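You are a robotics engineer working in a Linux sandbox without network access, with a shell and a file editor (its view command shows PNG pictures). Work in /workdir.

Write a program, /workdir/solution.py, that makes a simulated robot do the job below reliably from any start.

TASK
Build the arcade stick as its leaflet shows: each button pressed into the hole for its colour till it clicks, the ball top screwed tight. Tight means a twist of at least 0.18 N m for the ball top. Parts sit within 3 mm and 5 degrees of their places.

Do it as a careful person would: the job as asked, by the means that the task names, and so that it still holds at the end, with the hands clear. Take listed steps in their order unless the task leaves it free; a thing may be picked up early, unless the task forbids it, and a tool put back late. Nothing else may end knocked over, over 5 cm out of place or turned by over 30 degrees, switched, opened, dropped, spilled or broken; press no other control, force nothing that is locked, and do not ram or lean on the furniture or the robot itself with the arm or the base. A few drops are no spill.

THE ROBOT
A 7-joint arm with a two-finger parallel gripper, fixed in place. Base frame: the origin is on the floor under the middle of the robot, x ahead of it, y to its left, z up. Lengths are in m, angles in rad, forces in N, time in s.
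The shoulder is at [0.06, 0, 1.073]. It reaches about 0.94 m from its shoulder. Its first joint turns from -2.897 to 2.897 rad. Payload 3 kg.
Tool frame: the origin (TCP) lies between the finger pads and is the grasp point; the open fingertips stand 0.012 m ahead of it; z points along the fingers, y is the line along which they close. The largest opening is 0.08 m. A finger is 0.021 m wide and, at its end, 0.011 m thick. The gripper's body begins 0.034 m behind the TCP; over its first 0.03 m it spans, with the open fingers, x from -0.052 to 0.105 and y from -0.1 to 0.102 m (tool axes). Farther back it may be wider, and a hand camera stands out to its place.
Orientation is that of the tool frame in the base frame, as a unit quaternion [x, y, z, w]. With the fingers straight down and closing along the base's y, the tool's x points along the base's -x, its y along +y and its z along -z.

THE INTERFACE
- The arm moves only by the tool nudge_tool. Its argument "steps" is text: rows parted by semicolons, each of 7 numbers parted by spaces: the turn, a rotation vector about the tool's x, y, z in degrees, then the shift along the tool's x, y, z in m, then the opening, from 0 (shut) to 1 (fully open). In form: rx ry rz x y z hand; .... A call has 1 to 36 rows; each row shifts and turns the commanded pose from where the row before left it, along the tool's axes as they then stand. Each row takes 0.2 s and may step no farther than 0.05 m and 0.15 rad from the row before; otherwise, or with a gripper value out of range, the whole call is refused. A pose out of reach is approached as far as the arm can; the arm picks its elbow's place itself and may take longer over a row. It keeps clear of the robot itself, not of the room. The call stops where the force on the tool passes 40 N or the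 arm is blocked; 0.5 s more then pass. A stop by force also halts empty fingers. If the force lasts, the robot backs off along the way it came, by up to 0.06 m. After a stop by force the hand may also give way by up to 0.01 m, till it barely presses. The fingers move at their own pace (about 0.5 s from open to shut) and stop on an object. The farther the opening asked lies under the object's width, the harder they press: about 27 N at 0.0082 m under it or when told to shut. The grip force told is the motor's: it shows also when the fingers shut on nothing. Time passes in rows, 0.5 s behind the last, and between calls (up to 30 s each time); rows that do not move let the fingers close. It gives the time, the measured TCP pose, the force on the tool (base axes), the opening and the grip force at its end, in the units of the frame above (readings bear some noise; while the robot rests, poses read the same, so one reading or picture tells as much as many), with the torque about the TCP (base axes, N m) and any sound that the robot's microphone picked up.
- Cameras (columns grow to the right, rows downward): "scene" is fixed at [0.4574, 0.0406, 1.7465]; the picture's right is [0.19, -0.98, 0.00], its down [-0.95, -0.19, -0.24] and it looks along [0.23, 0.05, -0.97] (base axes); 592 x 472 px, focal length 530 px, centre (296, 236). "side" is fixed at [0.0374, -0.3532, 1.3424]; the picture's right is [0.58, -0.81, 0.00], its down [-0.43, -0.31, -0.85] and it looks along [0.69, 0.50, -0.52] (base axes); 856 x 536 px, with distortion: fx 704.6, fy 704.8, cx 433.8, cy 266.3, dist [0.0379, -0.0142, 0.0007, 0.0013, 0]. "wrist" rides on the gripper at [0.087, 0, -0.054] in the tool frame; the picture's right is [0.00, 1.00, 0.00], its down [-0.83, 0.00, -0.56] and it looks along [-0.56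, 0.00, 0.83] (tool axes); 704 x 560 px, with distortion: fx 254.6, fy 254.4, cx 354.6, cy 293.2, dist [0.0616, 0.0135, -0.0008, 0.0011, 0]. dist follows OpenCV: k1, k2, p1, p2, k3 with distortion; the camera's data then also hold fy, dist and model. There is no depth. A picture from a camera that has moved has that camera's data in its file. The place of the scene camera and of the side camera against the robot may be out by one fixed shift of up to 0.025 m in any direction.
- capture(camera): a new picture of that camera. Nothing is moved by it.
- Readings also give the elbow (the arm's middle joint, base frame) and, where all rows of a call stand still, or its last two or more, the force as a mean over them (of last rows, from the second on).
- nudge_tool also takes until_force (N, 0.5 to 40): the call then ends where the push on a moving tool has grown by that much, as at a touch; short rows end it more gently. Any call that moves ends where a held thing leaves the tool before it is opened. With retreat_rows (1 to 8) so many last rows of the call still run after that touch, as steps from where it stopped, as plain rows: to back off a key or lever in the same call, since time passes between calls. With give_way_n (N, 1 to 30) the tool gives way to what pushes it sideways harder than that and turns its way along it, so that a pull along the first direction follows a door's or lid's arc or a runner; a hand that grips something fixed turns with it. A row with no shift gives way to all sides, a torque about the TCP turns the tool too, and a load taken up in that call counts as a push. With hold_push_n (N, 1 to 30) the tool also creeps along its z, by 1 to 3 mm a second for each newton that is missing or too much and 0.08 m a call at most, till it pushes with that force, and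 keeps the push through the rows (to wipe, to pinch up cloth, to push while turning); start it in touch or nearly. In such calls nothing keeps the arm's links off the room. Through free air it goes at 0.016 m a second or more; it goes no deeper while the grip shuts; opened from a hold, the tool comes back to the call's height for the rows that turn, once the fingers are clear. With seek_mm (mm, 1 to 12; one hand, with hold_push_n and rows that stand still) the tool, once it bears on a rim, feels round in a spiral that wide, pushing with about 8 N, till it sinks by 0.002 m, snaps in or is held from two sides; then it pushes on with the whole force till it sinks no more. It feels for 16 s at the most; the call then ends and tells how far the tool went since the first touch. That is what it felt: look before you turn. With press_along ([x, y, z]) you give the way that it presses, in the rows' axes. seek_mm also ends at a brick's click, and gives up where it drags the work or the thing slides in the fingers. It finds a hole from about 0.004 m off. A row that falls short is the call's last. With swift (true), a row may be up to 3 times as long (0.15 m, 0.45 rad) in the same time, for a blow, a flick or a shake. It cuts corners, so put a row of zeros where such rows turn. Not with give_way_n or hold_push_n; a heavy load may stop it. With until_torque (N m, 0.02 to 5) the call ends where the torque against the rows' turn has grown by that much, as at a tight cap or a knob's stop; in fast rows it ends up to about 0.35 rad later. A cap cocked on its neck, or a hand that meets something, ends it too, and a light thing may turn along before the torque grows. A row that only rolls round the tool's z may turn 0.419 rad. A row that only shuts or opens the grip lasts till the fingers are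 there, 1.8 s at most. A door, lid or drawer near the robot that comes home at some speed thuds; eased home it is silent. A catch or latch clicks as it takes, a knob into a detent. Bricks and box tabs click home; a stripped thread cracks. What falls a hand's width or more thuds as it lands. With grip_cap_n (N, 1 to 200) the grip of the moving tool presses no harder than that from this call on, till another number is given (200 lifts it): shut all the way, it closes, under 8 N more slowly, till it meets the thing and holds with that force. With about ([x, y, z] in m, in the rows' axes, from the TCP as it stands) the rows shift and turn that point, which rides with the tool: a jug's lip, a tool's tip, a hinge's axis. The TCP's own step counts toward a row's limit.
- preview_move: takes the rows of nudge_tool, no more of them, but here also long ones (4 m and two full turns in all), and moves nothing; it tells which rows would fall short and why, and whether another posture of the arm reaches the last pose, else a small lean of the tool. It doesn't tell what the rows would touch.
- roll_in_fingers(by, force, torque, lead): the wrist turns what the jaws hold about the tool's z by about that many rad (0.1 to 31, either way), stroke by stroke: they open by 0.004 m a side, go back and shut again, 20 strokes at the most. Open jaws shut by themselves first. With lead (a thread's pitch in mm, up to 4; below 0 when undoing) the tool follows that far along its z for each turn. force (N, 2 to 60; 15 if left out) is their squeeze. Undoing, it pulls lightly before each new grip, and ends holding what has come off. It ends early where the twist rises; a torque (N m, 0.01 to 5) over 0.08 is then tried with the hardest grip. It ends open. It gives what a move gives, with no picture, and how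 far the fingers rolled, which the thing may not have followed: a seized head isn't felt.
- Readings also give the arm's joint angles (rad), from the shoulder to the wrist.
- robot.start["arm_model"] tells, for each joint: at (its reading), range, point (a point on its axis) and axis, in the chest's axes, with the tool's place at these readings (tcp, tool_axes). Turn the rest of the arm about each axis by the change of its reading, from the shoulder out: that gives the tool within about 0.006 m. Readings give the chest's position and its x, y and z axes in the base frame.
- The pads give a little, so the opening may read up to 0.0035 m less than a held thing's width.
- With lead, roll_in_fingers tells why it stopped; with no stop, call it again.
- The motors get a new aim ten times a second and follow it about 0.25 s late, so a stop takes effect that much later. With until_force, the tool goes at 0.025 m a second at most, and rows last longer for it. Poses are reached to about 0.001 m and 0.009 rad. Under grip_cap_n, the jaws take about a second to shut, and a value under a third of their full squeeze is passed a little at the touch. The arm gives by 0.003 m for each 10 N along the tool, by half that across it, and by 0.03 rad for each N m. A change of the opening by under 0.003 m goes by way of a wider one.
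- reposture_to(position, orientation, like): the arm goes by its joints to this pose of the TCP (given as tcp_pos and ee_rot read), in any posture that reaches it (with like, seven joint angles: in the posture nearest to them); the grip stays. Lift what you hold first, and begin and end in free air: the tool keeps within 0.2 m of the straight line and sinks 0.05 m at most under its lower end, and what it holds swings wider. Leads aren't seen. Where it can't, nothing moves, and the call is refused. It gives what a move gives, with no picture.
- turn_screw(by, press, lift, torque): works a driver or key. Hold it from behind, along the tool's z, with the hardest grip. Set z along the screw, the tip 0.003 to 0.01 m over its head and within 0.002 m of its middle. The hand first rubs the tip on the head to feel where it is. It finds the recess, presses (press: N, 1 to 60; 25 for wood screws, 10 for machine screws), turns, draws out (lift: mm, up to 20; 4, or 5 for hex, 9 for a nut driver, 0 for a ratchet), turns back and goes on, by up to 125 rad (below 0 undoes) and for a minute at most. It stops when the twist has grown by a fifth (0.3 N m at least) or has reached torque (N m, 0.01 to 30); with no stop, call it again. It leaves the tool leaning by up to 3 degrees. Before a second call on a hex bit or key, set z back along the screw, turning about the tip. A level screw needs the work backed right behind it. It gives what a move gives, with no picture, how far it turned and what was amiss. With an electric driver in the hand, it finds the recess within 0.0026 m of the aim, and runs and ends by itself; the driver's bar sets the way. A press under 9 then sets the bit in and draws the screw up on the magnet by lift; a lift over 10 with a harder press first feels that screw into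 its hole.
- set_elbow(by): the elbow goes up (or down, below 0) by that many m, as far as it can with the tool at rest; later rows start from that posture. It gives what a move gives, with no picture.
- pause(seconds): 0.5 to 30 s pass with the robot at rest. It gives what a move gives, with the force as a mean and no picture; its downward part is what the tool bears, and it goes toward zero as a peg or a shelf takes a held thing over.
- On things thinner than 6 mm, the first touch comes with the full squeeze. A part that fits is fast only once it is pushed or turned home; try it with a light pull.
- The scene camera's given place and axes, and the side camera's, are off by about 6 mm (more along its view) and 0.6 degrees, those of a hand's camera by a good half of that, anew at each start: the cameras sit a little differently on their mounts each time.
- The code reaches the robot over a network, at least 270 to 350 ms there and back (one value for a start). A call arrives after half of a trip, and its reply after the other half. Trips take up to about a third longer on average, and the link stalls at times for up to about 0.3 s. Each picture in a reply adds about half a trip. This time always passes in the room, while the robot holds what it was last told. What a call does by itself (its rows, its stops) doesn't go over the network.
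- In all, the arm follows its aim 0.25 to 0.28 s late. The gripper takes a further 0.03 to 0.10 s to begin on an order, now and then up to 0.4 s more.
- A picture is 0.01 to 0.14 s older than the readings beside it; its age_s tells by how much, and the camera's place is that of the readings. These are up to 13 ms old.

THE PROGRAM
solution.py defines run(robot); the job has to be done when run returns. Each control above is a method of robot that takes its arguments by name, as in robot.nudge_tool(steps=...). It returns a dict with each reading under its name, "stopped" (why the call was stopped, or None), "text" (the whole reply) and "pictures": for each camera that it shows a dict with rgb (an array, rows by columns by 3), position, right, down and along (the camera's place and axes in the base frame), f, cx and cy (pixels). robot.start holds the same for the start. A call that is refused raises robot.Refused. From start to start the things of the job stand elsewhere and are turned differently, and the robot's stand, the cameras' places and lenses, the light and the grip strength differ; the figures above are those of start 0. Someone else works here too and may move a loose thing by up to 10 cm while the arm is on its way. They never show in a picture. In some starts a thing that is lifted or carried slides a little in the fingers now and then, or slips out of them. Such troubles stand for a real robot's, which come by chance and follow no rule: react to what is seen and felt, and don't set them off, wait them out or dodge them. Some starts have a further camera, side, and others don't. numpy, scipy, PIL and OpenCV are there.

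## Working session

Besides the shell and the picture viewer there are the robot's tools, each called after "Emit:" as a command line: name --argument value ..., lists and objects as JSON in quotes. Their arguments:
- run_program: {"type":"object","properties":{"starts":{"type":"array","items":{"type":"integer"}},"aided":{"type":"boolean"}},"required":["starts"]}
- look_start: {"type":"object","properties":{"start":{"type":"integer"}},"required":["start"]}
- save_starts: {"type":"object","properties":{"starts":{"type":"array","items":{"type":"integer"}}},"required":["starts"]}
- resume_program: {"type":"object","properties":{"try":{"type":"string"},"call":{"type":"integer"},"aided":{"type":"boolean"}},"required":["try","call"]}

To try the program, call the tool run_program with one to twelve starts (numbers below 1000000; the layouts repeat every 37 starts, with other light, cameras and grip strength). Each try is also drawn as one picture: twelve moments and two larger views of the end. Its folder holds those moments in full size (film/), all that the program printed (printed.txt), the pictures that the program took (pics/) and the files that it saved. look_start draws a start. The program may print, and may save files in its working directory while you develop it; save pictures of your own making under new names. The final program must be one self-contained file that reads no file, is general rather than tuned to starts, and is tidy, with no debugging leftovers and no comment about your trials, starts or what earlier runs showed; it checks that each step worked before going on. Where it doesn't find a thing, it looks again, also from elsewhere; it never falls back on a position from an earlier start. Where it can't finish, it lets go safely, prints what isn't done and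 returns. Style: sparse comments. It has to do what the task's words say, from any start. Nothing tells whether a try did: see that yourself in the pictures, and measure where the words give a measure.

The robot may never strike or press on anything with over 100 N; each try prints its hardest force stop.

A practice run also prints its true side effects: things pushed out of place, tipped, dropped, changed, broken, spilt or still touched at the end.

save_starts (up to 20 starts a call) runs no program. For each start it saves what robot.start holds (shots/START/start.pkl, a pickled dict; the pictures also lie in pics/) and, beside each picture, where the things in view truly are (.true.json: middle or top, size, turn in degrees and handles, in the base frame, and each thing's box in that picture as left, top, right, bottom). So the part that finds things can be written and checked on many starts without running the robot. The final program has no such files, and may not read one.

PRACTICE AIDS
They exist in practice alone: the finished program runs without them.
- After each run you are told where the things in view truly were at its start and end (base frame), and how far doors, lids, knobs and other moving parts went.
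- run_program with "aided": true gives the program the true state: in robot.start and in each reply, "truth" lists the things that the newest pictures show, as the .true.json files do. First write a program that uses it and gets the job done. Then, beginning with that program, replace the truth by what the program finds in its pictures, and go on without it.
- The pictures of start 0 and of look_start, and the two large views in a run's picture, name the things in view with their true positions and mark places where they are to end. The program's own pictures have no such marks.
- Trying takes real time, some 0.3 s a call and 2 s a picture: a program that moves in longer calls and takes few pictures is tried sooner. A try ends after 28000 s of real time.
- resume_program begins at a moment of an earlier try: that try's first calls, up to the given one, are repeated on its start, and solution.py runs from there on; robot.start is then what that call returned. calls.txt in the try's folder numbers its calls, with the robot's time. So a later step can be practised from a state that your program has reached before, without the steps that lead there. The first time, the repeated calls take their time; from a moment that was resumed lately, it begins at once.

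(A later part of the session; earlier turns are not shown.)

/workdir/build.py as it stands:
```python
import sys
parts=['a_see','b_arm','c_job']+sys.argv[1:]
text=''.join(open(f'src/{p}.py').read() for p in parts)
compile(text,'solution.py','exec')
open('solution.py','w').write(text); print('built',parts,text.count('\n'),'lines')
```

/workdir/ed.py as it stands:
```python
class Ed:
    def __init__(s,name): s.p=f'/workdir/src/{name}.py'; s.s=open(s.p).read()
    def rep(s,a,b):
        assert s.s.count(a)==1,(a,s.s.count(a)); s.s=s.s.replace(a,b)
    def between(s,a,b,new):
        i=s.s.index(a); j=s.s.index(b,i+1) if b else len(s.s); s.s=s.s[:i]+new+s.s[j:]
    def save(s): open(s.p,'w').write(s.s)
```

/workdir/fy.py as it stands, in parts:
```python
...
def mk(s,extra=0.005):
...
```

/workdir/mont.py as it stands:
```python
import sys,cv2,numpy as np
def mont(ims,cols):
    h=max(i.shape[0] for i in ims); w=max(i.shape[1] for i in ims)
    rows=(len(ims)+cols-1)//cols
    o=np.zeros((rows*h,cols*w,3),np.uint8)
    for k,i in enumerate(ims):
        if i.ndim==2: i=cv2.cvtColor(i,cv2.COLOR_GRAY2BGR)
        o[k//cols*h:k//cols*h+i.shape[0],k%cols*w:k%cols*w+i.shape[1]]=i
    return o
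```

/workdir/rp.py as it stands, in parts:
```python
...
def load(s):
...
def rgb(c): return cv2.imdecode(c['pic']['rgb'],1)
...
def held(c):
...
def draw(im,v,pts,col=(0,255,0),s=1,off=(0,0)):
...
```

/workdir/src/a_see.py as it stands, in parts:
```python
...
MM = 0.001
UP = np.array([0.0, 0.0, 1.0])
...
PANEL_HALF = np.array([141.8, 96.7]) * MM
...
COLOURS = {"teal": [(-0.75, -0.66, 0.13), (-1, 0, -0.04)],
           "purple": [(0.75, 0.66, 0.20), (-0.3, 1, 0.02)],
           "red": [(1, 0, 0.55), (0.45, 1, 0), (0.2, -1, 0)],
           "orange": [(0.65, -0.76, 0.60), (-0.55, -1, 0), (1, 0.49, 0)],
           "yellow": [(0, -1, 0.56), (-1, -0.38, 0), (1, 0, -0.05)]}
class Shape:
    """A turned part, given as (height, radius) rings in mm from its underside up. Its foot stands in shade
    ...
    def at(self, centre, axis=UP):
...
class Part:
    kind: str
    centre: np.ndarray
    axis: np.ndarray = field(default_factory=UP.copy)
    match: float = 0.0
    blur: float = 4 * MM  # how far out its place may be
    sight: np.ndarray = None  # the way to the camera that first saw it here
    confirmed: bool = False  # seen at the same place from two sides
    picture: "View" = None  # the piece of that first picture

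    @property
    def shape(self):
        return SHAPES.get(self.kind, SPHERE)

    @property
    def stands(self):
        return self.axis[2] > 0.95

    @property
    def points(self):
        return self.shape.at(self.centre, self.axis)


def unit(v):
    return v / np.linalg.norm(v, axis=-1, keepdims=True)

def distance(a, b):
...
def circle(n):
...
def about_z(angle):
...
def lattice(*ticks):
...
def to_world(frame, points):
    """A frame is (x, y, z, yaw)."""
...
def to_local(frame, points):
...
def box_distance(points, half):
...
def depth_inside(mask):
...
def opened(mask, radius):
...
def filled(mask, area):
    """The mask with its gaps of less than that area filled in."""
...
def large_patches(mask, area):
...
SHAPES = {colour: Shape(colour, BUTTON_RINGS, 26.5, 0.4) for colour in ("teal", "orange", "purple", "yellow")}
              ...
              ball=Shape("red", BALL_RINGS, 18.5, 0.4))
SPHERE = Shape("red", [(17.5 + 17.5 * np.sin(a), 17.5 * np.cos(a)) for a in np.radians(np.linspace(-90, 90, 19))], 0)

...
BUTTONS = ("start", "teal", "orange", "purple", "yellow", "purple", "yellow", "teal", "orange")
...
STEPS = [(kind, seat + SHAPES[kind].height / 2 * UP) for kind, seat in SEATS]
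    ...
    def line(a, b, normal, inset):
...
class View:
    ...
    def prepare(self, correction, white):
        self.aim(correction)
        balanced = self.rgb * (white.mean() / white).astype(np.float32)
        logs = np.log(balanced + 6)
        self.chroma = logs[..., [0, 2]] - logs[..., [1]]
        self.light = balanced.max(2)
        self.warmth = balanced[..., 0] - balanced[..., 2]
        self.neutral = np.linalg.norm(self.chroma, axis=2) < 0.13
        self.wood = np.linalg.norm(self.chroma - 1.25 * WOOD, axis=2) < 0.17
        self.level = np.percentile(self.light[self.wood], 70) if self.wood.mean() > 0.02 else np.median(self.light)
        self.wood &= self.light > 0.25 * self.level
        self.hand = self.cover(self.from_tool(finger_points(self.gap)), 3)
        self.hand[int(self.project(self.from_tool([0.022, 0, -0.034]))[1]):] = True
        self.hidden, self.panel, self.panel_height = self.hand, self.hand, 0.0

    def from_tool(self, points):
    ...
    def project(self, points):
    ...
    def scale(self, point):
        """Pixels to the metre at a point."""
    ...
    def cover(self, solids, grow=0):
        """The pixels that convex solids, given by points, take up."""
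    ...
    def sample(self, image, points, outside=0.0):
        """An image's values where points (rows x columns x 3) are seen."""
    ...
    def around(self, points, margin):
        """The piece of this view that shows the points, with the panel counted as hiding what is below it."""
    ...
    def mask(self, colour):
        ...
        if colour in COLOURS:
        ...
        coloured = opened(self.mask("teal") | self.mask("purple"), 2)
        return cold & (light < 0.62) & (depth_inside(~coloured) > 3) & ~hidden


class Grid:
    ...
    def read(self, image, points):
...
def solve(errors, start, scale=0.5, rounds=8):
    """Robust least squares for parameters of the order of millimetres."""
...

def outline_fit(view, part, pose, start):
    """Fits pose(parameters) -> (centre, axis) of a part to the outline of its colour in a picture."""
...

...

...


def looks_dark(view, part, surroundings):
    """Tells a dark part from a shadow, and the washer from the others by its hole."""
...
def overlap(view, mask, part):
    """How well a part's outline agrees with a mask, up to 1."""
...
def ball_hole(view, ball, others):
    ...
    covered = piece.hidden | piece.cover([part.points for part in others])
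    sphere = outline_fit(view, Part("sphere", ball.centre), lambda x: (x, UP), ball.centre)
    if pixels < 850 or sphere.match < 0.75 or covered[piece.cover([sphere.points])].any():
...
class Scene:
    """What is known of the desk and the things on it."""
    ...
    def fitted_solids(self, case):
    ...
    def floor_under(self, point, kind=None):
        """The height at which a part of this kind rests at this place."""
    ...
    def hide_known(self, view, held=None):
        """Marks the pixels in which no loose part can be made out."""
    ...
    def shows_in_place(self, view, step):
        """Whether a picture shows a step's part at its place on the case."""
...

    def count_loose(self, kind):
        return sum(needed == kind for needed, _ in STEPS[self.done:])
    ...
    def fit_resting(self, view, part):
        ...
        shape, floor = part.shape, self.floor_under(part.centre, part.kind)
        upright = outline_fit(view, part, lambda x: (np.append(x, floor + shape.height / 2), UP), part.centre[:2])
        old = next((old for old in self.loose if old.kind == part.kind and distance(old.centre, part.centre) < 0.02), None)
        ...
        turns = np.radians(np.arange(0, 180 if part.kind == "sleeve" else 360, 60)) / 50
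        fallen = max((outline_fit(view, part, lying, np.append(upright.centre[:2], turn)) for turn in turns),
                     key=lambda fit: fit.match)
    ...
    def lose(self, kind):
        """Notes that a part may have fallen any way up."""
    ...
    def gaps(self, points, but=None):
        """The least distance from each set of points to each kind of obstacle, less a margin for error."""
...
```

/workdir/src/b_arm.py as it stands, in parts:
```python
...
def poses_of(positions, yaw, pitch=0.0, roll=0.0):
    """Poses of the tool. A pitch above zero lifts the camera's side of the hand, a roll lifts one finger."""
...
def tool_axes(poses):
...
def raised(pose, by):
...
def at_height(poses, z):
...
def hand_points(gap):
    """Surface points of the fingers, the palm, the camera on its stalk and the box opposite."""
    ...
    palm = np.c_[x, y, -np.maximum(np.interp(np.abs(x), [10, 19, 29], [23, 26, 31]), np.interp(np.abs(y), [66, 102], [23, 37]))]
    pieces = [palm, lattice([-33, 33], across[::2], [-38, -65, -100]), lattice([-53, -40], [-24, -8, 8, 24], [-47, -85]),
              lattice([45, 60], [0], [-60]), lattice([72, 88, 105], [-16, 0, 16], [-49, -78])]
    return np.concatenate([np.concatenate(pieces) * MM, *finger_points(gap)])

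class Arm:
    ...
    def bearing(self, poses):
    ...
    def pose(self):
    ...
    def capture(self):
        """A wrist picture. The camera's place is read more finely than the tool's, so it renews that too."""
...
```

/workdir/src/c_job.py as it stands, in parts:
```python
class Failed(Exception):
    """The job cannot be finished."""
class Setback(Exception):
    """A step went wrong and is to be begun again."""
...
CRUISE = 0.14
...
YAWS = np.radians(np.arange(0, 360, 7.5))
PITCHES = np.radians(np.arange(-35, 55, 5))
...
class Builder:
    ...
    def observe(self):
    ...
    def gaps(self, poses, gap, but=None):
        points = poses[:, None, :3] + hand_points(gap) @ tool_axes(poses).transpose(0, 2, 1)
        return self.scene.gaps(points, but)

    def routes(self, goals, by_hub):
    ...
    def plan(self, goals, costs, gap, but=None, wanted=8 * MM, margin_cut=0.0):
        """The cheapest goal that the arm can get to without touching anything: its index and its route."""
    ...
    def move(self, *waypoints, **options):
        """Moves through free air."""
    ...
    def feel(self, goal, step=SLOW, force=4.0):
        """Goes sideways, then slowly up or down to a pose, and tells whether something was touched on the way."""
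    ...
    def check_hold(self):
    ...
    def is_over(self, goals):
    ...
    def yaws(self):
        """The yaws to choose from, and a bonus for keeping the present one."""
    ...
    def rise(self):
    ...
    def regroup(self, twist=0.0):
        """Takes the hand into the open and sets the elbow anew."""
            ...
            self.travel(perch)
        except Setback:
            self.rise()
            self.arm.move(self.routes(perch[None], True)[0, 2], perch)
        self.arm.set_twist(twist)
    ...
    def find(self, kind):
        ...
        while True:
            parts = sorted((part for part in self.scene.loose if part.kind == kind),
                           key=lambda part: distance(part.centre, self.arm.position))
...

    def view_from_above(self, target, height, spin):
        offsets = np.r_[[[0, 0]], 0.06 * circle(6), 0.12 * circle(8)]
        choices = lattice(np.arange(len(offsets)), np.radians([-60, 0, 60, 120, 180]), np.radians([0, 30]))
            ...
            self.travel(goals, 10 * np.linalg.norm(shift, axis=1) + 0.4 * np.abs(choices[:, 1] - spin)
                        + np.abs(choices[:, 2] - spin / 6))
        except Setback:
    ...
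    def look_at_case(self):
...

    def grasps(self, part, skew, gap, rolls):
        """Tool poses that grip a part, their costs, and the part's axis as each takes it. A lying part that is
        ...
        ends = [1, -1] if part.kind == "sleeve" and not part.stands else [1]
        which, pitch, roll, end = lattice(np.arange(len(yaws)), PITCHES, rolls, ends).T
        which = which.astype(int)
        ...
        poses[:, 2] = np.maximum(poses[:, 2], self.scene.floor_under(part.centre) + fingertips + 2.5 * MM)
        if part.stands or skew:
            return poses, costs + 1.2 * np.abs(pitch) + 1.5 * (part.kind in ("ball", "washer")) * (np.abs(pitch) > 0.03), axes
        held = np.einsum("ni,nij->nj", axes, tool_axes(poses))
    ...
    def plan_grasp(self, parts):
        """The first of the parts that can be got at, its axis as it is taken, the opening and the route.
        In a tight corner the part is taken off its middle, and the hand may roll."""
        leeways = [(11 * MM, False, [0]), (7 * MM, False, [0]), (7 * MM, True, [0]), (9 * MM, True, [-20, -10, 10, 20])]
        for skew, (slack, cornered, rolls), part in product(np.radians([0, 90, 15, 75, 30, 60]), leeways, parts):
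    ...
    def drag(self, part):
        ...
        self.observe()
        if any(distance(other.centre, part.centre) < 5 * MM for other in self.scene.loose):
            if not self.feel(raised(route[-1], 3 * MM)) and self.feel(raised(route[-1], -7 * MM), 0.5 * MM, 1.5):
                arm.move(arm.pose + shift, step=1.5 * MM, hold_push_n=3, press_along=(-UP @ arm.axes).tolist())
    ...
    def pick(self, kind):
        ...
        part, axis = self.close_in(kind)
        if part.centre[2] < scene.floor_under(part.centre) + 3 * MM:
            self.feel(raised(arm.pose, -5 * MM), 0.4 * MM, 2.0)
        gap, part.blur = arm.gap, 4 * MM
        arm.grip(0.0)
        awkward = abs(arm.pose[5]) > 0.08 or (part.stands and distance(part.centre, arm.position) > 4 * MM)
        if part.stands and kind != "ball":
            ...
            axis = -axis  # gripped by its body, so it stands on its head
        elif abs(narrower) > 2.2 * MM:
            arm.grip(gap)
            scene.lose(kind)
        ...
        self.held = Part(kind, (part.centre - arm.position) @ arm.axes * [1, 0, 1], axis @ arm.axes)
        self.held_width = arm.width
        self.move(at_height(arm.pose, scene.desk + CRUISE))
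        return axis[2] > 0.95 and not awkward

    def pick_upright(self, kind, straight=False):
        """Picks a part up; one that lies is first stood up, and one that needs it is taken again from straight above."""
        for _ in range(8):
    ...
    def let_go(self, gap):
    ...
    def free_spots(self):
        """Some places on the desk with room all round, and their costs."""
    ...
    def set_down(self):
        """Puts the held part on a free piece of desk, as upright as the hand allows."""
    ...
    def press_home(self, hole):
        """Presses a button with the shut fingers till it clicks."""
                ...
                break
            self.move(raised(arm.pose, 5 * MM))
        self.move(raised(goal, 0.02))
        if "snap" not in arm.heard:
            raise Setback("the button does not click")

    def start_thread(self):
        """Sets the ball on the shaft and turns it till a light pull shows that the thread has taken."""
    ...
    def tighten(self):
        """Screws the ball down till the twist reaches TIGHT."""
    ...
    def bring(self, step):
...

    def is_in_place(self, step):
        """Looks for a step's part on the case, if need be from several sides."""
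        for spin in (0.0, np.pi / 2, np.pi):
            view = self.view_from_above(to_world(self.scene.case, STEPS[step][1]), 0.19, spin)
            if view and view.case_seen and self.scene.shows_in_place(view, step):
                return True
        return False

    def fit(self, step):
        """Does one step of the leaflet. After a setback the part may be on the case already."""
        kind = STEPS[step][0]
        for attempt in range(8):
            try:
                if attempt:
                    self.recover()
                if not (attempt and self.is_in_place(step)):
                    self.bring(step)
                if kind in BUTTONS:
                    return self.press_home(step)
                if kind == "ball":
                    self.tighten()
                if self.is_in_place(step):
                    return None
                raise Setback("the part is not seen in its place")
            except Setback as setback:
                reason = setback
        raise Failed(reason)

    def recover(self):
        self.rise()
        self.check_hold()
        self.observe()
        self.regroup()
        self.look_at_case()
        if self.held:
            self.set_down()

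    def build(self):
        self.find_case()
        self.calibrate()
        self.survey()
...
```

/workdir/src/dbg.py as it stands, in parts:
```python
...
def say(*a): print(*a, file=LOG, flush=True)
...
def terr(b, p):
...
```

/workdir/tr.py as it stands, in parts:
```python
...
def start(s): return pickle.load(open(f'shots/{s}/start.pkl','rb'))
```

```bash
cd /workdir && cp -r src src_033
cat > e1.py <<'EOF'
from ed import Ed
e=Ed('a_see')
e.rep('''    picture: "View" = None  # the piece of that first picture
''','''    picture: "View" = None  # the piece of that first picture
    panel: float = 0.0  # the panel's height, if it has fallen on the case; it may reach down into a hole
''')
e.rep('''        return self.shape.at(self.centre, self.axis)



''','''        return np.maximum(self.shape.at(self.centre, self.axis), [-np.inf, -np.inf, self.panel])


''')
e.between('def outline_fit(','def looks_dark','''def outline_of(piece, mask, part, slack):
    """How far the blob at a part reaches in each direction, and how much each of these can be trusted."""
    blob = mask & piece.cover([part.points], max(2, slack * piece.scale(part.centre)))
    blob = large_patches(opened(blob, 1), 0.1 * blob.sum())
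    if blob.sum() < 10:
        return None
    pixels = piece.project(part.points)
    outermost = (pixels @ DIRECTIONS.T).argmax(0)
    beyond = np.round(pixels[outermost] + 3 * DIRECTIONS).T[::-1]
    in_sight = 1 - map_coordinates(piece.hidden.astype(np.uint8), beyond, order=0, cval=1)
    trust = part.shape.trust[outermost] if part.stands and not part.panel else 1
    return piece, (np.argwhere(blob)[:, ::-1] @ DIRECTIONS.T).max(0) + 0.3, trust * in_sight


def outline_fit(views, part, pose, start):
    """Fits pose(parameters) -> (centre, axis) of a part to the outline of its colour in some pictures."""
    pieces = [view.around(part.points, 16 * MM * view.scale(part.centre) + 8) for view in views]
    masks, x = [piece.mask(part.shape.colour) for piece in pieces], np.append(start, 0.0)

    def posed(x):
        return Part(part.kind, *pose(x[:-1]), panel=part.panel)

    def errors(x):
        points, halo = posed(x).points, x[-1] / MM
        return np.concatenate([((piece.project(points) @ DIRECTIONS.T).max(0) + halo - seen) * trust
                               for piece, seen, trust in outlines] + [[halo] * 2])

    for slack in (7 * MM, 4 * MM, 2.5 * MM):
        outlines = list(filter(None, (outline_of(piece, mask, posed(x), slack) for piece, mask in zip(pieces, masks))))
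        if len(outlines) < min(len(views), 2):
            return Part(part.kind, part.centre, part.axis)
        x = solve(errors, x, 1.0, 4)
    fitted = posed(x)
    fitted.match = np.mean(sorted(overlap(piece, mask, fitted) for piece, mask in zip(pieces, masks))[-3:])
    return fitted


''')
e.rep('''outline_fit(view, Part("sphere"''','''outline_fit([view], Part("sphere"''')
e.rep('''upright = outline_fit(view, part,''','''upright = outline_fit([view], part,''')
e.rep('''max((outline_fit(view, part, lying''','''max((outline_fit([view], part, lying''')
e.rep('''SPHERE = Shape(''','''DIRECTIONS = circle(32)
SPHERE = Shape(''')
e.rep('''        self.hidden, self.panel, self.panel_height = self.hand, self.hand, 0.0
''','''        self.hidden, self.panel, self.panel_height, self.darkness = self.hand, self.hand, 0.0, 0.62 * self.level
''')
e.rep('''        return cold & (light < 0.62) & (depth''','''        return cold & (self.light < self.darkness) & (depth''')
e.rep('''    def count_loose(self, kind):''','''    def find_stray(self, views, kind):
        """A part that has fallen on the case, where it may rest at any tilt, from pictures taken on several sides."""
        colour, depths = SHAPES[kind].colour, []
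        spots = to_world(self.case, lattice(np.arange(-141, 142, 3), np.arange(-96, 97, 3), [2, 10, 18, 28]) * MM)
        for view in views:
            self.hide_known(view)
            if colour in COLOURS:
                alike = [solid for solid, (other, _) in zip(self.fitted_solids(self.case), STEPS) if other == kind]
                view.hidden = view.hand | view.cover(alike, 2)
            else:
                view.hidden = view.hidden | (depth_inside(view.panel) < 3)
                view.darkness = 0.55 * cv2.morphologyEx(view.light, cv2.MORPH_CLOSE, np.ones((61, 61)))
            depth = depth_inside(filled(view.mask(colour), (20 * MM * view.scale(self.case[:3])) ** 2))
            depths.append(view.sample(depth, spots[None])[0] / view.scale(spots))
        depths = np.sort(depths, 0)
        best = np.argmax(depths[:-1].sum(0))
        if depths[-2, best] < 4 * MM:
            return None

        def tilted(x):
            return x[:3], about_z(x[4] * 50) @ [np.sin(x[3] * 50), 0, np.cos(x[3] * 50)]

        tilts = np.radians(np.r_[[[10, 0], [170, 0]], lattice([45, 90, 135], np.arange(0, 360, 60))]) / 50
        stray = max((outline_fit(views, Part(kind, spots[best], panel=self.case[2]), tilted, np.r_[spots[best], tilt])
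                     for tilt in tilts), key=lambda fit: fit.match)
        if kind == "ball":
            stray.axis = UP
        elif kind not in BUTTONS:
            stray.axis *= np.copysign(1, stray.axis[2])
        stray.confirmed, stray.blur, stray.sight = True, 0.0, UP
        return stray if stray.match > 0.6 and box_distance(to_local(self.case, stray.centre), PANEL_HALF) < 0 else None

    def count_loose(self, kind):''')
e.save()

e=Ed('b_arm')
e.rep('''    pieces = [palm, lattice([-33, 33], across[::2], [-38, -65, -100]), lattice([-53, -40], [-24, -8, 8, 24], [-47, -85]),
              lattice([45, 60], [0], [-60]), lattice([72, 88, 105], [-16, 0, 16], [-49, -78])]
''','''    pieces = [palm, lattice([-33], across, [-38, -53, -68, -84, -100]), lattice([33], across, [-38, -60, -100]),
              lattice([-53, -42], np.linspace(-24, 24, 5), [-47, -60, -72, -85]), lattice([45, 60], [0], [-60]),
              lattice([72, 83, 94, 105], np.linspace(-16, 16, 4), [-49, -78])]
''')
e.save()

e=Ed('c_job')
e.rep('''        points = poses[:, None, :3] + hand_points(gap) @ tool_axes(poses).transpose(0, 2, 1)
        return self.scene.gaps(points, but)
''','''        return np.concatenate([self.scene.gaps(some[:, None, :3] + hand_points(gap) @ tool_axes(some).transpose(0, 2, 1), but)
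                               for some in np.array_split(poses, len(poses) // 200 + 1)])
''')
e.between('''            parts = sorted((part for part in self.scene.loose if part.kind == kind),''','''    def view_from_above''','''            def tries(part):
                return sum(distance(part.centre, place) < 0.06 for place in tried)

            parts = [part for part in self.scene.loose if part.kind == kind and (part.confirmed or tries(part) < 3)]
            parts = [part for part in parts if part.panel] or sorted(parts, key=lambda part: -part.match)
            parts = sorted(parts[:self.scene.count_loose(kind)], key=lambda part: distance(part.centre, self.arm.position))
            if any(part.confirmed for part in parts):
                return [part for part in parts if part.confirmed]
            if parts:
                self.view_from_above(parts[0].centre, 0.2, tries(parts[0]) * np.pi / 2)
                tried.append(parts[0].centre)
            elif next(tours, None) is None:
                raise Failed(f"no {kind} part can be found")

''')
e.rep('''    def view_from_above(self, target, height, spin):
''','''    def view_from_above(self, target, height, spin, pitched=True):
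''')
e.rep('''np.abs(choices[:, 2] - spin / 6))''','''np.abs(choices[:, 2] - pitched * spin / 6))''')
e.rep('''    def grasps(self, part, skew, gap, rolls):''','''    def grasps(self, part, skew, gap, off_middle, rolls):''')
e.between('''        which, pitch, roll, end = lattice(''','''        if part.stands or skew:
            return poses''','''        which, pitch, roll, end, rise = lattice(np.arange(len(yaws)), PITCHES, rolls, ends, [0, 8 * MM][:1 + bool(part.panel)]).T
        which = which.astype(int)
        poses, axes = poses_of(part.centre, yaws[which], pitch, roll), end[:, None] * axes[which]
        costs = bonus[which] - 0.3 * self.is_over(poses) + 3 * np.abs(roll) + 200 * rise
        if part.stands:
            poses[:, 2] += shape.grip_height - shape.height / 2 - 0.015 * np.abs(roll)
        elif part.kind != "ball" and not skew:
            poses[:, :3] += axes * 6.5 * MM
        fingertips = np.abs(tool_axes(poses)[:, 2]) @ [10.5 * MM, gap / 2 + 11 * MM, 12 * MM]
        poses[:, 2] = np.maximum(poses[:, 2], self.scene.floor_under(part.centre) + fingertips + 2.5 * MM) + rise
        if part.stands and not part.panel:
            waist = part.centre + (shape.grip_height - 7 * MM - shape.height / 2) * UP
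            ahead = np.c_[np.cos(poses[:, 3]), np.sin(poses[:, 3]), 0 * pitch]
            poses[:, :3] += off_middle * np.sign(pitch.round(3))[:, None] * ahead
            poses[:, :3] += ((poses[:, 2] - waist[2]) * np.tan(roll))[:, None] * np.cross(UP, ahead)
            beyond = ((waist - poses[:, :3]) * tool_axes(poses)[..., 2]).sum(1) + shape.radius * np.abs(np.sin(roll))
            costs += 400 * (roll != 0) * np.maximum(beyond - 9 * MM, 0)  # the upper finger has to get past the rim
''')
e.between('''        leeways = [(11 * MM''','''            except Setback:
                continue
            return part, axes[index]''','''        leeways = [(11 * MM, 0, 0, [0]), (7 * MM, 0, 0, [0]), (7 * MM, 3 * MM, 5 * MM, [0]),
                   (8 * MM, 3 * MM, 0, np.radians([-20, -15, -8, 8, 15, 20]))]
        for skew, (slack, cut, off_middle, rolls), part in product(np.radians([0, 90, 15, 75, 30, 60]), leeways, parts):
            if skew and (part.stands or part.kind == "ball") or any(rolls) and (part.kind == "washer" or not part.stands):
                continue
            gap = 2 * part.shape.radius * np.cos(skew) + part.shape.height * np.sin(skew) + slack
            goals, costs, axes = self.grasps(part, skew, gap, off_middle, rolls)
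            try:
                index, route = self.plan(goals, costs, gap, part, margin_cut=cut)
''')
e.rep('''        if any(distance(other.centre, part.centre) < 5 * MM for other in self.scene.loose):
            if not self.feel(raised(route[-1], 3''','''        if any(other.kind == part.kind and distance(other.centre, part.centre) < 5 * MM for other in self.scene.loose):
            if not self.feel(raised(route[-1], 3''')
e.rep('''        if part.centre[2] < scene.floor_under(part.centre) + 3 * MM:
            self.feel(raised(arm.pose, -5 * MM), 0.4 * MM, 2.0)
''','''        if part.panel or part.centre[2] < scene.floor_under(part.centre) + 3 * MM:
            self.feel(at_height(arm.pose, part.centre[2]), 0.4 * MM, 2.0)
''')
e.rep('''        awkward = abs(arm.pose[5]) > 0.08 or (part''','''        awkward = part.panel or abs(arm.pose[5]) > 0.08 or (part''')
e.rep('''        elif abs(narrower) > 2.2 * MM:
''','''        elif arm.width < 9 * MM if part.panel else abs(narrower) > 2.2 * MM:
''')
e.rep('''        self.held_width = arm.width
        self.move(at_height(arm.pose, scene.desk + CRUISE))
''','''        self.held_width = arm.width
        if part.panel and self.feel(raised(arm.pose, 0.02), MM, 6.0):
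            self.let_go(gap)
            raise Setback("the part is wedged")
        self.move(at_height(arm.pose, scene.desk + CRUISE))
''')
e.rep('''                break
            self.move(raised(arm.pose, 5 * MM))
        self.move(raised(goal, 0.02))
''','''                break
            self.move(raised(arm.pose, 5 * MM))
            if arm.position[2] > goal[2] + 11 * MM:
                break
        self.move(raised(goal, 0.03))
''')
e.between('''    def is_in_place(self, step):''','''    def build(self):''','''    def is_in_place(self, step):
        """Looks for a step's part on the case, if need be from several sides."""
        for spin in (0.0, np.pi / 2, np.pi):
            view = self.view_from_above(to_world(self.scene.case, STEPS[step][1]), 0.19, spin)
            if view and view.case_seen and self.scene.shows_in_place(view, step):
                return True
        return False

    def has_strayed(self, step):
        """Looks for a step's part on the case but off its place, and notes it to be picked."""
        scene, (kind, local) = self.scene, STEPS[step]
        views = [self.view_from_above(scene.case[:3], 0.21, spin, False) for spin in np.radians([-60, 60, 180])]
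        scene.loose = [part for part in scene.loose if not part.panel]
        stray = sum(map(bool, views)) > 1 and scene.find_stray(list(filter(None, views)), kind)
        if not stray or np.linalg.norm(stray.centre - to_world(scene.case, local)) < (14 * MM if kind == "ball" else 5 * MM):
            return False
        scene.loose = [part for part in scene.loose if distance(part.centre, stray.centre) > 0.02] + [stray]
        scene.lose(kind)
        return True

    def fit(self, step):
        """Does one step of the leaflet. After a setback the part may be on the case already."""
        kind = STEPS[step][0]
        for attempt in range(8):
            try:
                if attempt:
                    self.recover()
                if not attempt or self.has_strayed(step) or not self.is_in_place(step):
                    self.bring(step)
                if kind in BUTTONS:
                    return self.press_home(step)
                if kind == "ball":
                    self.tighten()
                if self.is_in_place(step):
                    return None
                raise Setback("the part is not seen in its place")
            except Setback as setback:
                reason = setback
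        raise Failed(reason)

    def recover(self):
        self.rise()
        self.check_hold()
        self.observe()
        self.regroup()
        self.look_at_case()
        if self.held:
            self.set_down()

''')
e.save()
EOF
python e1.py && python build.py dbg && cat > d14.py <<'EOF'
from rp import *
import time
S=load(32)
vs=[view(S[i]) for i in (37,38,39)]; sc=vs[0][0]
t=time.time(); p=sc.find_stray([v for _,v in vs],'purple'); print(p.centre*1e3,np.degrees(np.arccos(p.axis[2])),p.match,time.time()-t)
for k in ('teal','yellow','sleeve','washer','ball'): print(k, sc.find_stray([v for _,v in vs],k))
EOF
python d14.py; cat > d15.py <<'EOF'
from fy import *
b=mk(238); sc=b.scene
p=min(sc.loose,key=lambda p:distance(p.centre,np.array([.66,.623]))); sc.loose=[q for q in sc.loose if q.kind in('purple','yellow','ball','sleeve','washer')]
t=time.time(); r=b.plan_grasp([p])
g=r[3][-1]; print('gap %.1f'%(r[2]*1e3),g[:3]*1e3,'spin %.0f pitch %.0f roll %.0f'%(np.degrees(g[3]-b.arm.bearing(g)),*np.degrees(g[4:])),b.gaps(g[None],r[2],p)[0]*1e3, time.time()-t)
EOF
python d15.py
```

```text
map gap 42.0 [662.9 618.4 767.4] spin -113 pitch 20 roll -20 [  4.2 471.3 437.8   1.    1.5  12.9 999.  178.7 419.2  12.9]
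true+0 gap 40.0 [657.5 619.5 766.5] spin 179 pitch 45 roll 0 [  4.2 451.7 387.8  -2.8   9.6   0.4 999.  209.4 441.1  18. ]
true+0.004 gap 40.0 [657.5 619.5 766.5] spin 179 pitch 45 roll 0 [  4.2 451.7 387.8  -2.8   9.6   0.4 999.  209.4 441.1  18. ]
true+0.008 gap 40.0 [657.5 619.5 766.5] spin 179 pitch 45 roll 0 [  4.2 451.7 387.8  -2.8   9.6   0.4 999.  209.4 441.1  18. ]
[960.1 698.2 523.8]
90 -15 [ 31.2  99.   99.  -17.8  11.2  21.2  99.   99.   99.   20.3] [ 77.2 155.  412.1 146.6 274.5 345.6  66.3  81.7  97.1] -0.8424090597015018
90 -10 [ 26.2  99.   99.  -15.1  11.9  21.9  99.   99.   99.   30. ] [ 92.3 167.5 412.8 143.3 275.3 348.7  80.7  75.2  80.7] -0.7259668607126464
90 -5 [21.5 99.  99.  -4.7 12.6 22.6 99.  99.  99.  39.8] [ 94.8 165.9 409.9 124.9 261.1 336.9  80.4  64.6  59.7] -0.7824670141316372
90 0 [17.2 99.  99.   5.8 13.5 22.8 99.  99.  99.  49.6] [ 90.1 162.4 410.7 132.7 267.7 341.3  84.2  68.   66.9] -0.765752827381408
90 5 [10.  99.  99.   9.2 12.6 22.  99.  99.  99.  59.2] [ 92.5 164.5 408.7 132.3 267.8 342.4  85.1  67.8  64.5] -0.7580142382624871
90 10 [ 3.3 99.  99.  12.9 11.9 21.  99.  99.  99.  68.8] [ 99.3 170.2 405.  126.7 264.1 340.4  83.7  64.8  56.5] -0.7541472909006286
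90 15 [-2.9 99.  99.  16.7 11.2 19.9 99.  99.  99.  72. ] [107.9 177.4 400.6 120.  259.5 337.   80.1  59.9  47.6] -0.7526248858334321
-90 -15 [-51.4  99.   99.   16.7  11.2  19.9  99.   99.   99.   72. ] [107.9 177.4 400.6 120.  259.5 337.   80.1  59.9  47.6] -3.8942331049898553
-90 -10 [-46.7  99.   99.   12.9  11.9  21.   99.   99.   99.   72.7] [ 99.3 170.2 405.  126.7 264.1 340.4  83.7  64.8  56.5] -3.895754536160808
-90 -5 [-41.1  99.   99.    9.2  12.6  22.   99.   99.   99.   73.6] [ 92.5 164.5 408.7 132.3 267.8 342.4  85.1  67.8  64.4] -3.899621099017974
-90 0 [-34.8  99.   99.    5.8  13.5  22.8  99.   99.   99.   69.8] [ 90.1 162.4 410.7 132.7 267.7 341.3  84.2  68.   66.9] -3.9073616959528663
-90 5 [-30.1  99.   99.   -4.7  12.6  22.6  99.   99.   99.   63.7] [ 94.8 165.9 409.9 124.9 261.1 336.8  80.4  64.6  59.7] -3.9240814478771493
-90 10 [-24.6  99.   99.  -15.1  11.9  21.9  99.   99.   99.   57.6] [ 92.9 167.9 412.1 141.9 274.3 347.8  79.3  73.8  79.1] -3.8740230864484473
-90 15 [-18.5  99.   99.  -17.8  11.2  21.2  99.   99.   99.   51.4] [127.  188.6 440.4 203.9 296.3 347.6 135.  145.2 155.4] -4.012638106907531
free 14 [[ 90.    0. ]
 [ 90.    5. ]
 [ 90.   10. ]
 [ 97.5  -5. ]
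 [ 97.5   0. ]
 [ 97.5   5. ]
 [ 97.5  10. ]
 [105.  -15. ]
 [105.  -10. ]
 [105.   -5. ]
 [105.    0. ]
 [105.    5. ]
 [112.5  -5. ]
 [112.5   0. ]] [661. 623. 753.] [-0.   7.5 15. ]
[[ 97.5   0. ]
 [105.   -5. ]
 [105.    0. ]
 [ 90.    5. ]
 [105.  -10. ]] [[14.6 99.  99.  13.4 13.5 22.8 99.  99.  99.  53.6]
 [15.3 99.  99.  13.1 12.6 23.7 99.  99.  99.  53.2]
 [12.  99.  99.  18.  13.5 23.2 99.  99.  99.  58.8]
 [10.  99.  99.   9.2 12.6 22.1 99.  99.  99.  59.4]
 [18.8 99.  99.   8.2 11.9 24.1 99.  99.  99.  46.7]]
[False] [0.1]
[[340.1 340.1 340.1 329.7 319.4 309.  298.6 288.2 277.9 267.5 257.1 246.7 234.8 220.2 205.6 190.8 176.  161.  145.9 130.5 114.9  99.   82.6  65.7   7.7  -3.1  40.4 -23.   85.7 -91.1   5.4]]
[[ 56.4 340.2 368.3 266.9 211.8 178.8 999.  259.2 269.7 242.6]]
[113.1 124.1 127.4 124.9 122.4 119.9 117.4 115.1 114.6 114.7 117.2 123.5 129.1 118.3 107.7  97.3  87.1  77.2  67.4  57.8  48.6  39.3  28.   17.5  14.6  14.6] 0.0801
[False] [0.1]
[[340.1 340.1 340.1 340.1 340.1 340.1 340.1 340.1 340.1 340.1 340.1 340.1 340.1 340.1 340.1 340.1 340.1 340.1 340.1 340.1 340.1 340.1 340.1 340.1 340.1 340.1 340.1 309.  277.9 245.7 200.3 154.5
  108.3  63.9  79.1  57.8  67.2  59.9  33.2]]
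[[ 84.2 407.1 440.5 239.4 297.6 271.2 999.  351.2 342.4 293.3]]
[113.1 113.1 113.1 113.1 113.1 113.1 113.1 113.1 113.1 114.5 116.1 117.6 119.3 121.1 122.7 124.1 125.6 127.1 128.6 130.2 131.8 132.4 132.4 132.4 130.8 124.9 117.4 110.8 121.1 100.5  68.8  37.1  14.6
  14.6] 0.0801
gap 42.0 [662.9 618.4 767.4] spin -113 pitch 20 roll -20 [  4.2 471.3 437.8   1.    1.5  12.9 999.  178.7 419.2  12.9] 4.9597413539886475Traceback (most recent call last):
  File "/workdir/e1.py", line 7, in <module>
    e.rep('''        return self.shape.at(self.centre, self.axis)
    ~~~~~^^^^^^^^^^^^^^^^^^^^^^^^^^^^^^^^^^^^^^^^^^^^^^^^^^^^^^^^
    
    
    ...<4 lines>...
    
    
    ''')
    ^^^^
  File "/workdir/ed.py", line 4, in rep
    assert s.s.count(a)==1,(a,s.s.count(a)); s.s=s.s.replace(a,b)
           ^^^^^^^^^^^^^^^
AssertionError: ('        return self.shape.at(self.centre, self.axis)\n\n\n\n', 0)
```

```bash
cd /workdir && python - <<'EOF'
s=open('e1.py').read()
s=s.replace("""e.rep('''        return self.shape.at(self.centre, self.axis)



''','''        return np.maximum(self.shape.at(self.centre, self.axis), [-np.inf, -np.inf, self.panel])


''')""","""e.rep('''        return self.shape.at(self.centre, self.axis)
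''','''        return np.maximum(self.shape.at(self.centre, self.axis), [-np.inf, -np.inf, self.panel])
''')""")
open('e1.py','w').write(s)
EOF
cat > d14.py <<'EOF'
from rp import *
import time
S=load(32)
vs=[view(S[i]) for i in (37,38,39)]; sc=vs[0][0]
t=time.time(); p=sc.find_stray([v for _,v in vs],'purple'); print(p.centre*1e3,np.degrees(np.arccos(p.axis[2])),p.match,time.time()-t)
for k in ('teal','yellow','sleeve','washer','ball'): print(k, sc.find_stray([v for _,v in vs],k))
EOF
python e1.py && python build.py dbg && python d14.py && python d15.py
```

```text
built ['a_see', 'b_arm', 'c_job', 'dbg'] 1879 lines
[485.1  91.7 795.6] 21.43975877655129 0.9669277126113376 2.167485237121582
teal None
yellow None
sleeve None
washer None
ball None
gap 41.0 [658.5 622.3 766.7] spin 59 pitch -15 roll 20 [ 28.8 466.3 404.4   3.2   1.5   2.3 999.  193.8 431.9  28.9] 11.161551713943481
```

```bash
cd /workdir && cat > d14.py <<'EOF'
from rp import *
import time
S=load(32)
vs=[view(S[i]) for i in (37,38,39)]; sc=vs[0][0]; views=[v for _,v in vs]
p=sc.find_stray(views,'purple')
def tilted(x): return x[:3], about_z(x[4] * 50) @ [np.sin(x[3] * 50), 0, np.cos(x[3] * 50)]
tilts = np.radians(np.r_[[[10, 0], [170, 0]], lattice([45, 90, 135], np.arange(0, 360, 60))]) / 50
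F=[outline_fit(views, Part('purple', p.centre, panel=sc.case[2]), tilted, np.r_[p.centre, t]) for t in tilts]
F.sort(key=lambda f:-f.match)
for f in F[:20]: print(f.centre*1e3,'%.0f %.0f %.3f'%(np.degrees(np.arccos(f.axis[2])),np.degrees(np.arctan2(f.axis[1],f.axis[0])),f.match))
ims=[]
for i,v in zip((37,38,39),views):
    c=v.project(p.centre).astype(int); im=cv2.resize(rgb(S[i])[c[1]-45:c[1]+45,c[0]-45:c[0]+45,::-1],None,fx=5,fy=5,interpolation=cv2.INTER_CUBIC)
    draw(im,v,p.points,s=5,off=c-45); ims.append(im)
cv2.imwrite('v/a.png',mont(ims,3))
EOF
python d14.py
```

```text
[484.9  91.6 795.3] 18 -134 0.962
[484.6  90.4 798.6] 97 -51 0.953
[483.6  90.6 795.6] 2 16 0.952
[483.6  90.5 799.7] 138 -137 0.947
[483.6  90.5 799.7] 139 -137 0.944
[483.4  91.6 799.1] 86 133 0.943
[484.7  91.4 800. ] 45 35 0.942
[484.4  91.3 800.8] 44 45 0.940
[485.   90.6 797.1] 147 8 0.936
[484.4  91.  795.7] 173 17 0.935
[484.4  90.6 799.9] 49 -170 0.910
[483.6  91.2 800. ] 131 105 0.908
[483.9  90.5 798.4] 66 -134 0.900
[483.   89.9 802.7] 54 -80 0.899
[484.1  91.3 799.7] 107 52 0.898
[484.1  90.5 799.5] 135 -48 0.897
[484.8  91.2 799.4] 112 18 0.894
[483.9  91.1 799.9] 53 129 0.890
[484.2  91.4 799.2] 137 56 0.886
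[482.9  90.4 801. ] 69 -170 0.874
```

View /workdir/v/a.png

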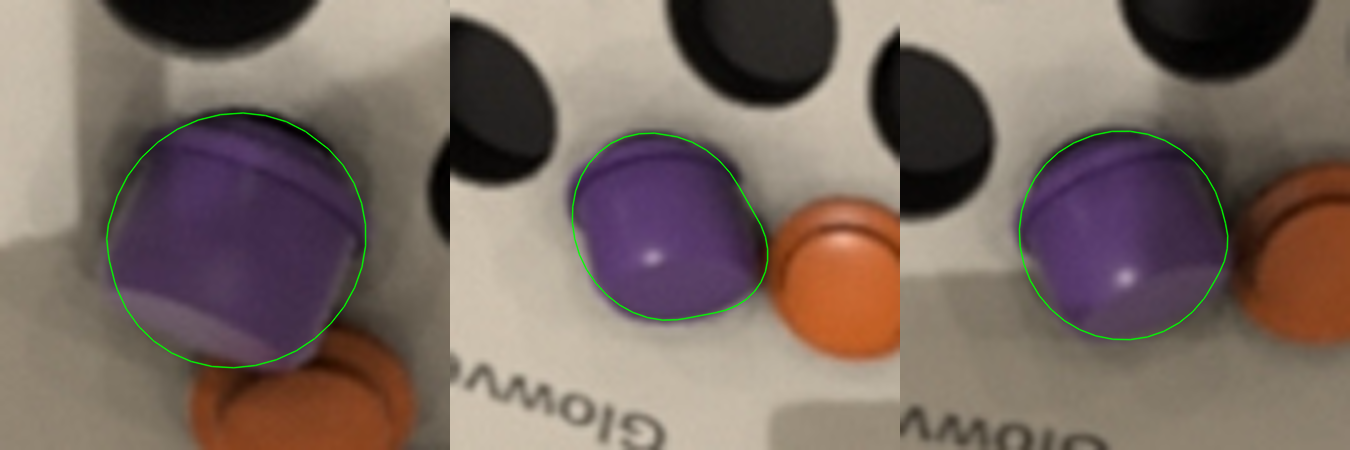

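```bash
cd /workdir && cat > e1.py <<'EOF'
from ed import Ed
e=Ed('a_see')
e.rep('''        if kind == "ball":
            stray.axis = UP
        elif kind not in BUTTONS:
            stray.axis *= np.copysign(1, stray.axis[2])
''','''        if kind in ("sleeve", "washer"):
            stray.axis *= np.copysign(1, stray.axis[2])
        else:
            stray.axis = UP  # too round for its outline to tell
''')
e.save()
e=Ed('b_arm')
e.rep('''        self.heard += "".join(line for line in reply["text"].splitlines() if line.startswith("heard"))
        return''','''        self.listen(reply)
        return''')
e.rep('''    def bearing(self, poses):''','''    def listen(self, reply):
        self.heard += "".join(line for line in reply["text"].splitlines() if line.startswith("heard"))
        return reply

    def bearing(self, poses):''')
e.rep('''self.robot.capture(camera="wrist")["pictures"]''','''self.listen(self.robot.capture(camera="wrist"))["pictures"]''')
e.save()
e=Ed('c_job')
e.rep('''TIGHT = 0.26''','''class Misfit(Setback):
    """A button sits askew in its hole."""


TIGHT = 0.26''')
e.rep('''np.sin(skew) + slack
''','''np.sin(skew) + slack + 4 * MM * bool(part.panel)
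''')
e.between('''        for force in (4, 10, 18, 26):''','''    def start_thread''','''        for force in (4, 10, 18, 26):
            touched = "snap" in arm.heard or self.feel(raised(goal, -0.01), MM, force)
            proud = arm.position[2] - goal[2]
            if "snap" in arm.heard or not touched or proud > 7 * MM:
                break
            self.move(raised(arm.pose, 5 * MM))
        self.move(raised(goal, 0.03))
        if "snap" not in arm.heard and abs(proud) > 1.5 * MM:  # flush under the hardest press, it had clicked before
            raise Misfit("the button does not click")

''')
e.rep('''    def has_strayed(self, step):''','''    def has_strayed(self, step, misfit):''')
e.rep('''        if not stray or np.linalg.norm(stray.centre - to_world(scene.case, local)) < (14 * MM if kind == "ball" else 5 * MM):
''','''        leeway = 0 if misfit else 14 * MM if kind == "ball" else 6 * MM
        if not stray or np.linalg.norm(stray.centre - to_world(scene.case, local)) < leeway:
''')
e.rep('''        kind = STEPS[step][0]
        for attempt in range(8):
            try:
                if attempt:
                    self.recover()
                if not attempt or self.has_strayed(step) or not''','''        kind, reason = STEPS[step][0], None
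        for _ in range(8):
            try:
                if reason:
                    self.recover()
                if not reason or self.has_strayed(step, isinstance(reason, Misfit)) or not''')
e.save()
e=Ed('dbg')
e.rep("def plan(b, goals","""_fs = Scene.find_stray
def find_stray(sc, views, kind):
    p = _fs(sc, views, kind); say('    STRAY', kind, p and '%s %s match %.2f tilt %.0f %s' % (to_local(sc.case, p.centre)*1000, p.centre*1000, p.match, np.degrees(np.arccos(p.axis[2])), terr(B, p)))
    return p
Scene.find_stray = find_stray
def plan(b, goals""")
e.save()
EOF
python e1.py && cat > src/exp.py <<'EOF'
LIMIT, TMAX = 30, [4200]
_line_up = Builder.line_up; DROPPED = {}
def line_up(b, *a):
    step = b.scene.done; arm = b.arm
    if step not in DROPPED:
        if not DROPPED: DROPPED['rng'] = np.random.default_rng(int(abs(b.robot.start['tcp_pos'][0] * 1e4)))
        rng = DROPPED['rng']; DROPPED[step] = 1
        if rng.random() < .6 or step > 8:
            over = rng.random() < .6
            if over:
                local = np.r_[rng.uniform([-20, -45], [110, 35]) * MM, 0]
                if rng.random() < .4: local = STEPS[step][1] + np.r_[rng.normal(0, 6 * MM, 2), 0]
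                place = to_world(b.scene.case, local)
            else: place = b.free_spots()[0][0]
            goals = poses_of(at_height(place, b.scene.desk + (CRUISE if over else .08)), YAWS, 0 if over and rng.random() < .6 else rng.uniform(.3, .8))
            b.move(*b.plan(goals, 0.0, arm.width)[1][1:])
            arm.gap = b.held_width + 14 * MM; kind = b.held.kind; b.held = None
            arm.move(arm.pose + np.r_[rng.normal(0, .012, 2), 0, 0, 0, 0]); b.scene.lose(kind)
            say('DROP', kind, 'case' if over else 'desk'); raise Setback('DROP %s %s' % (kind, 'case' if over else 'desk'))
    return _line_up(b, *a)
Builder.line_up = line_up
EOF
python build.py dbg exp
```

```text
built ['a_see', 'b_arm', 'c_job', 'dbg', 'exp'] 1914 lines
```

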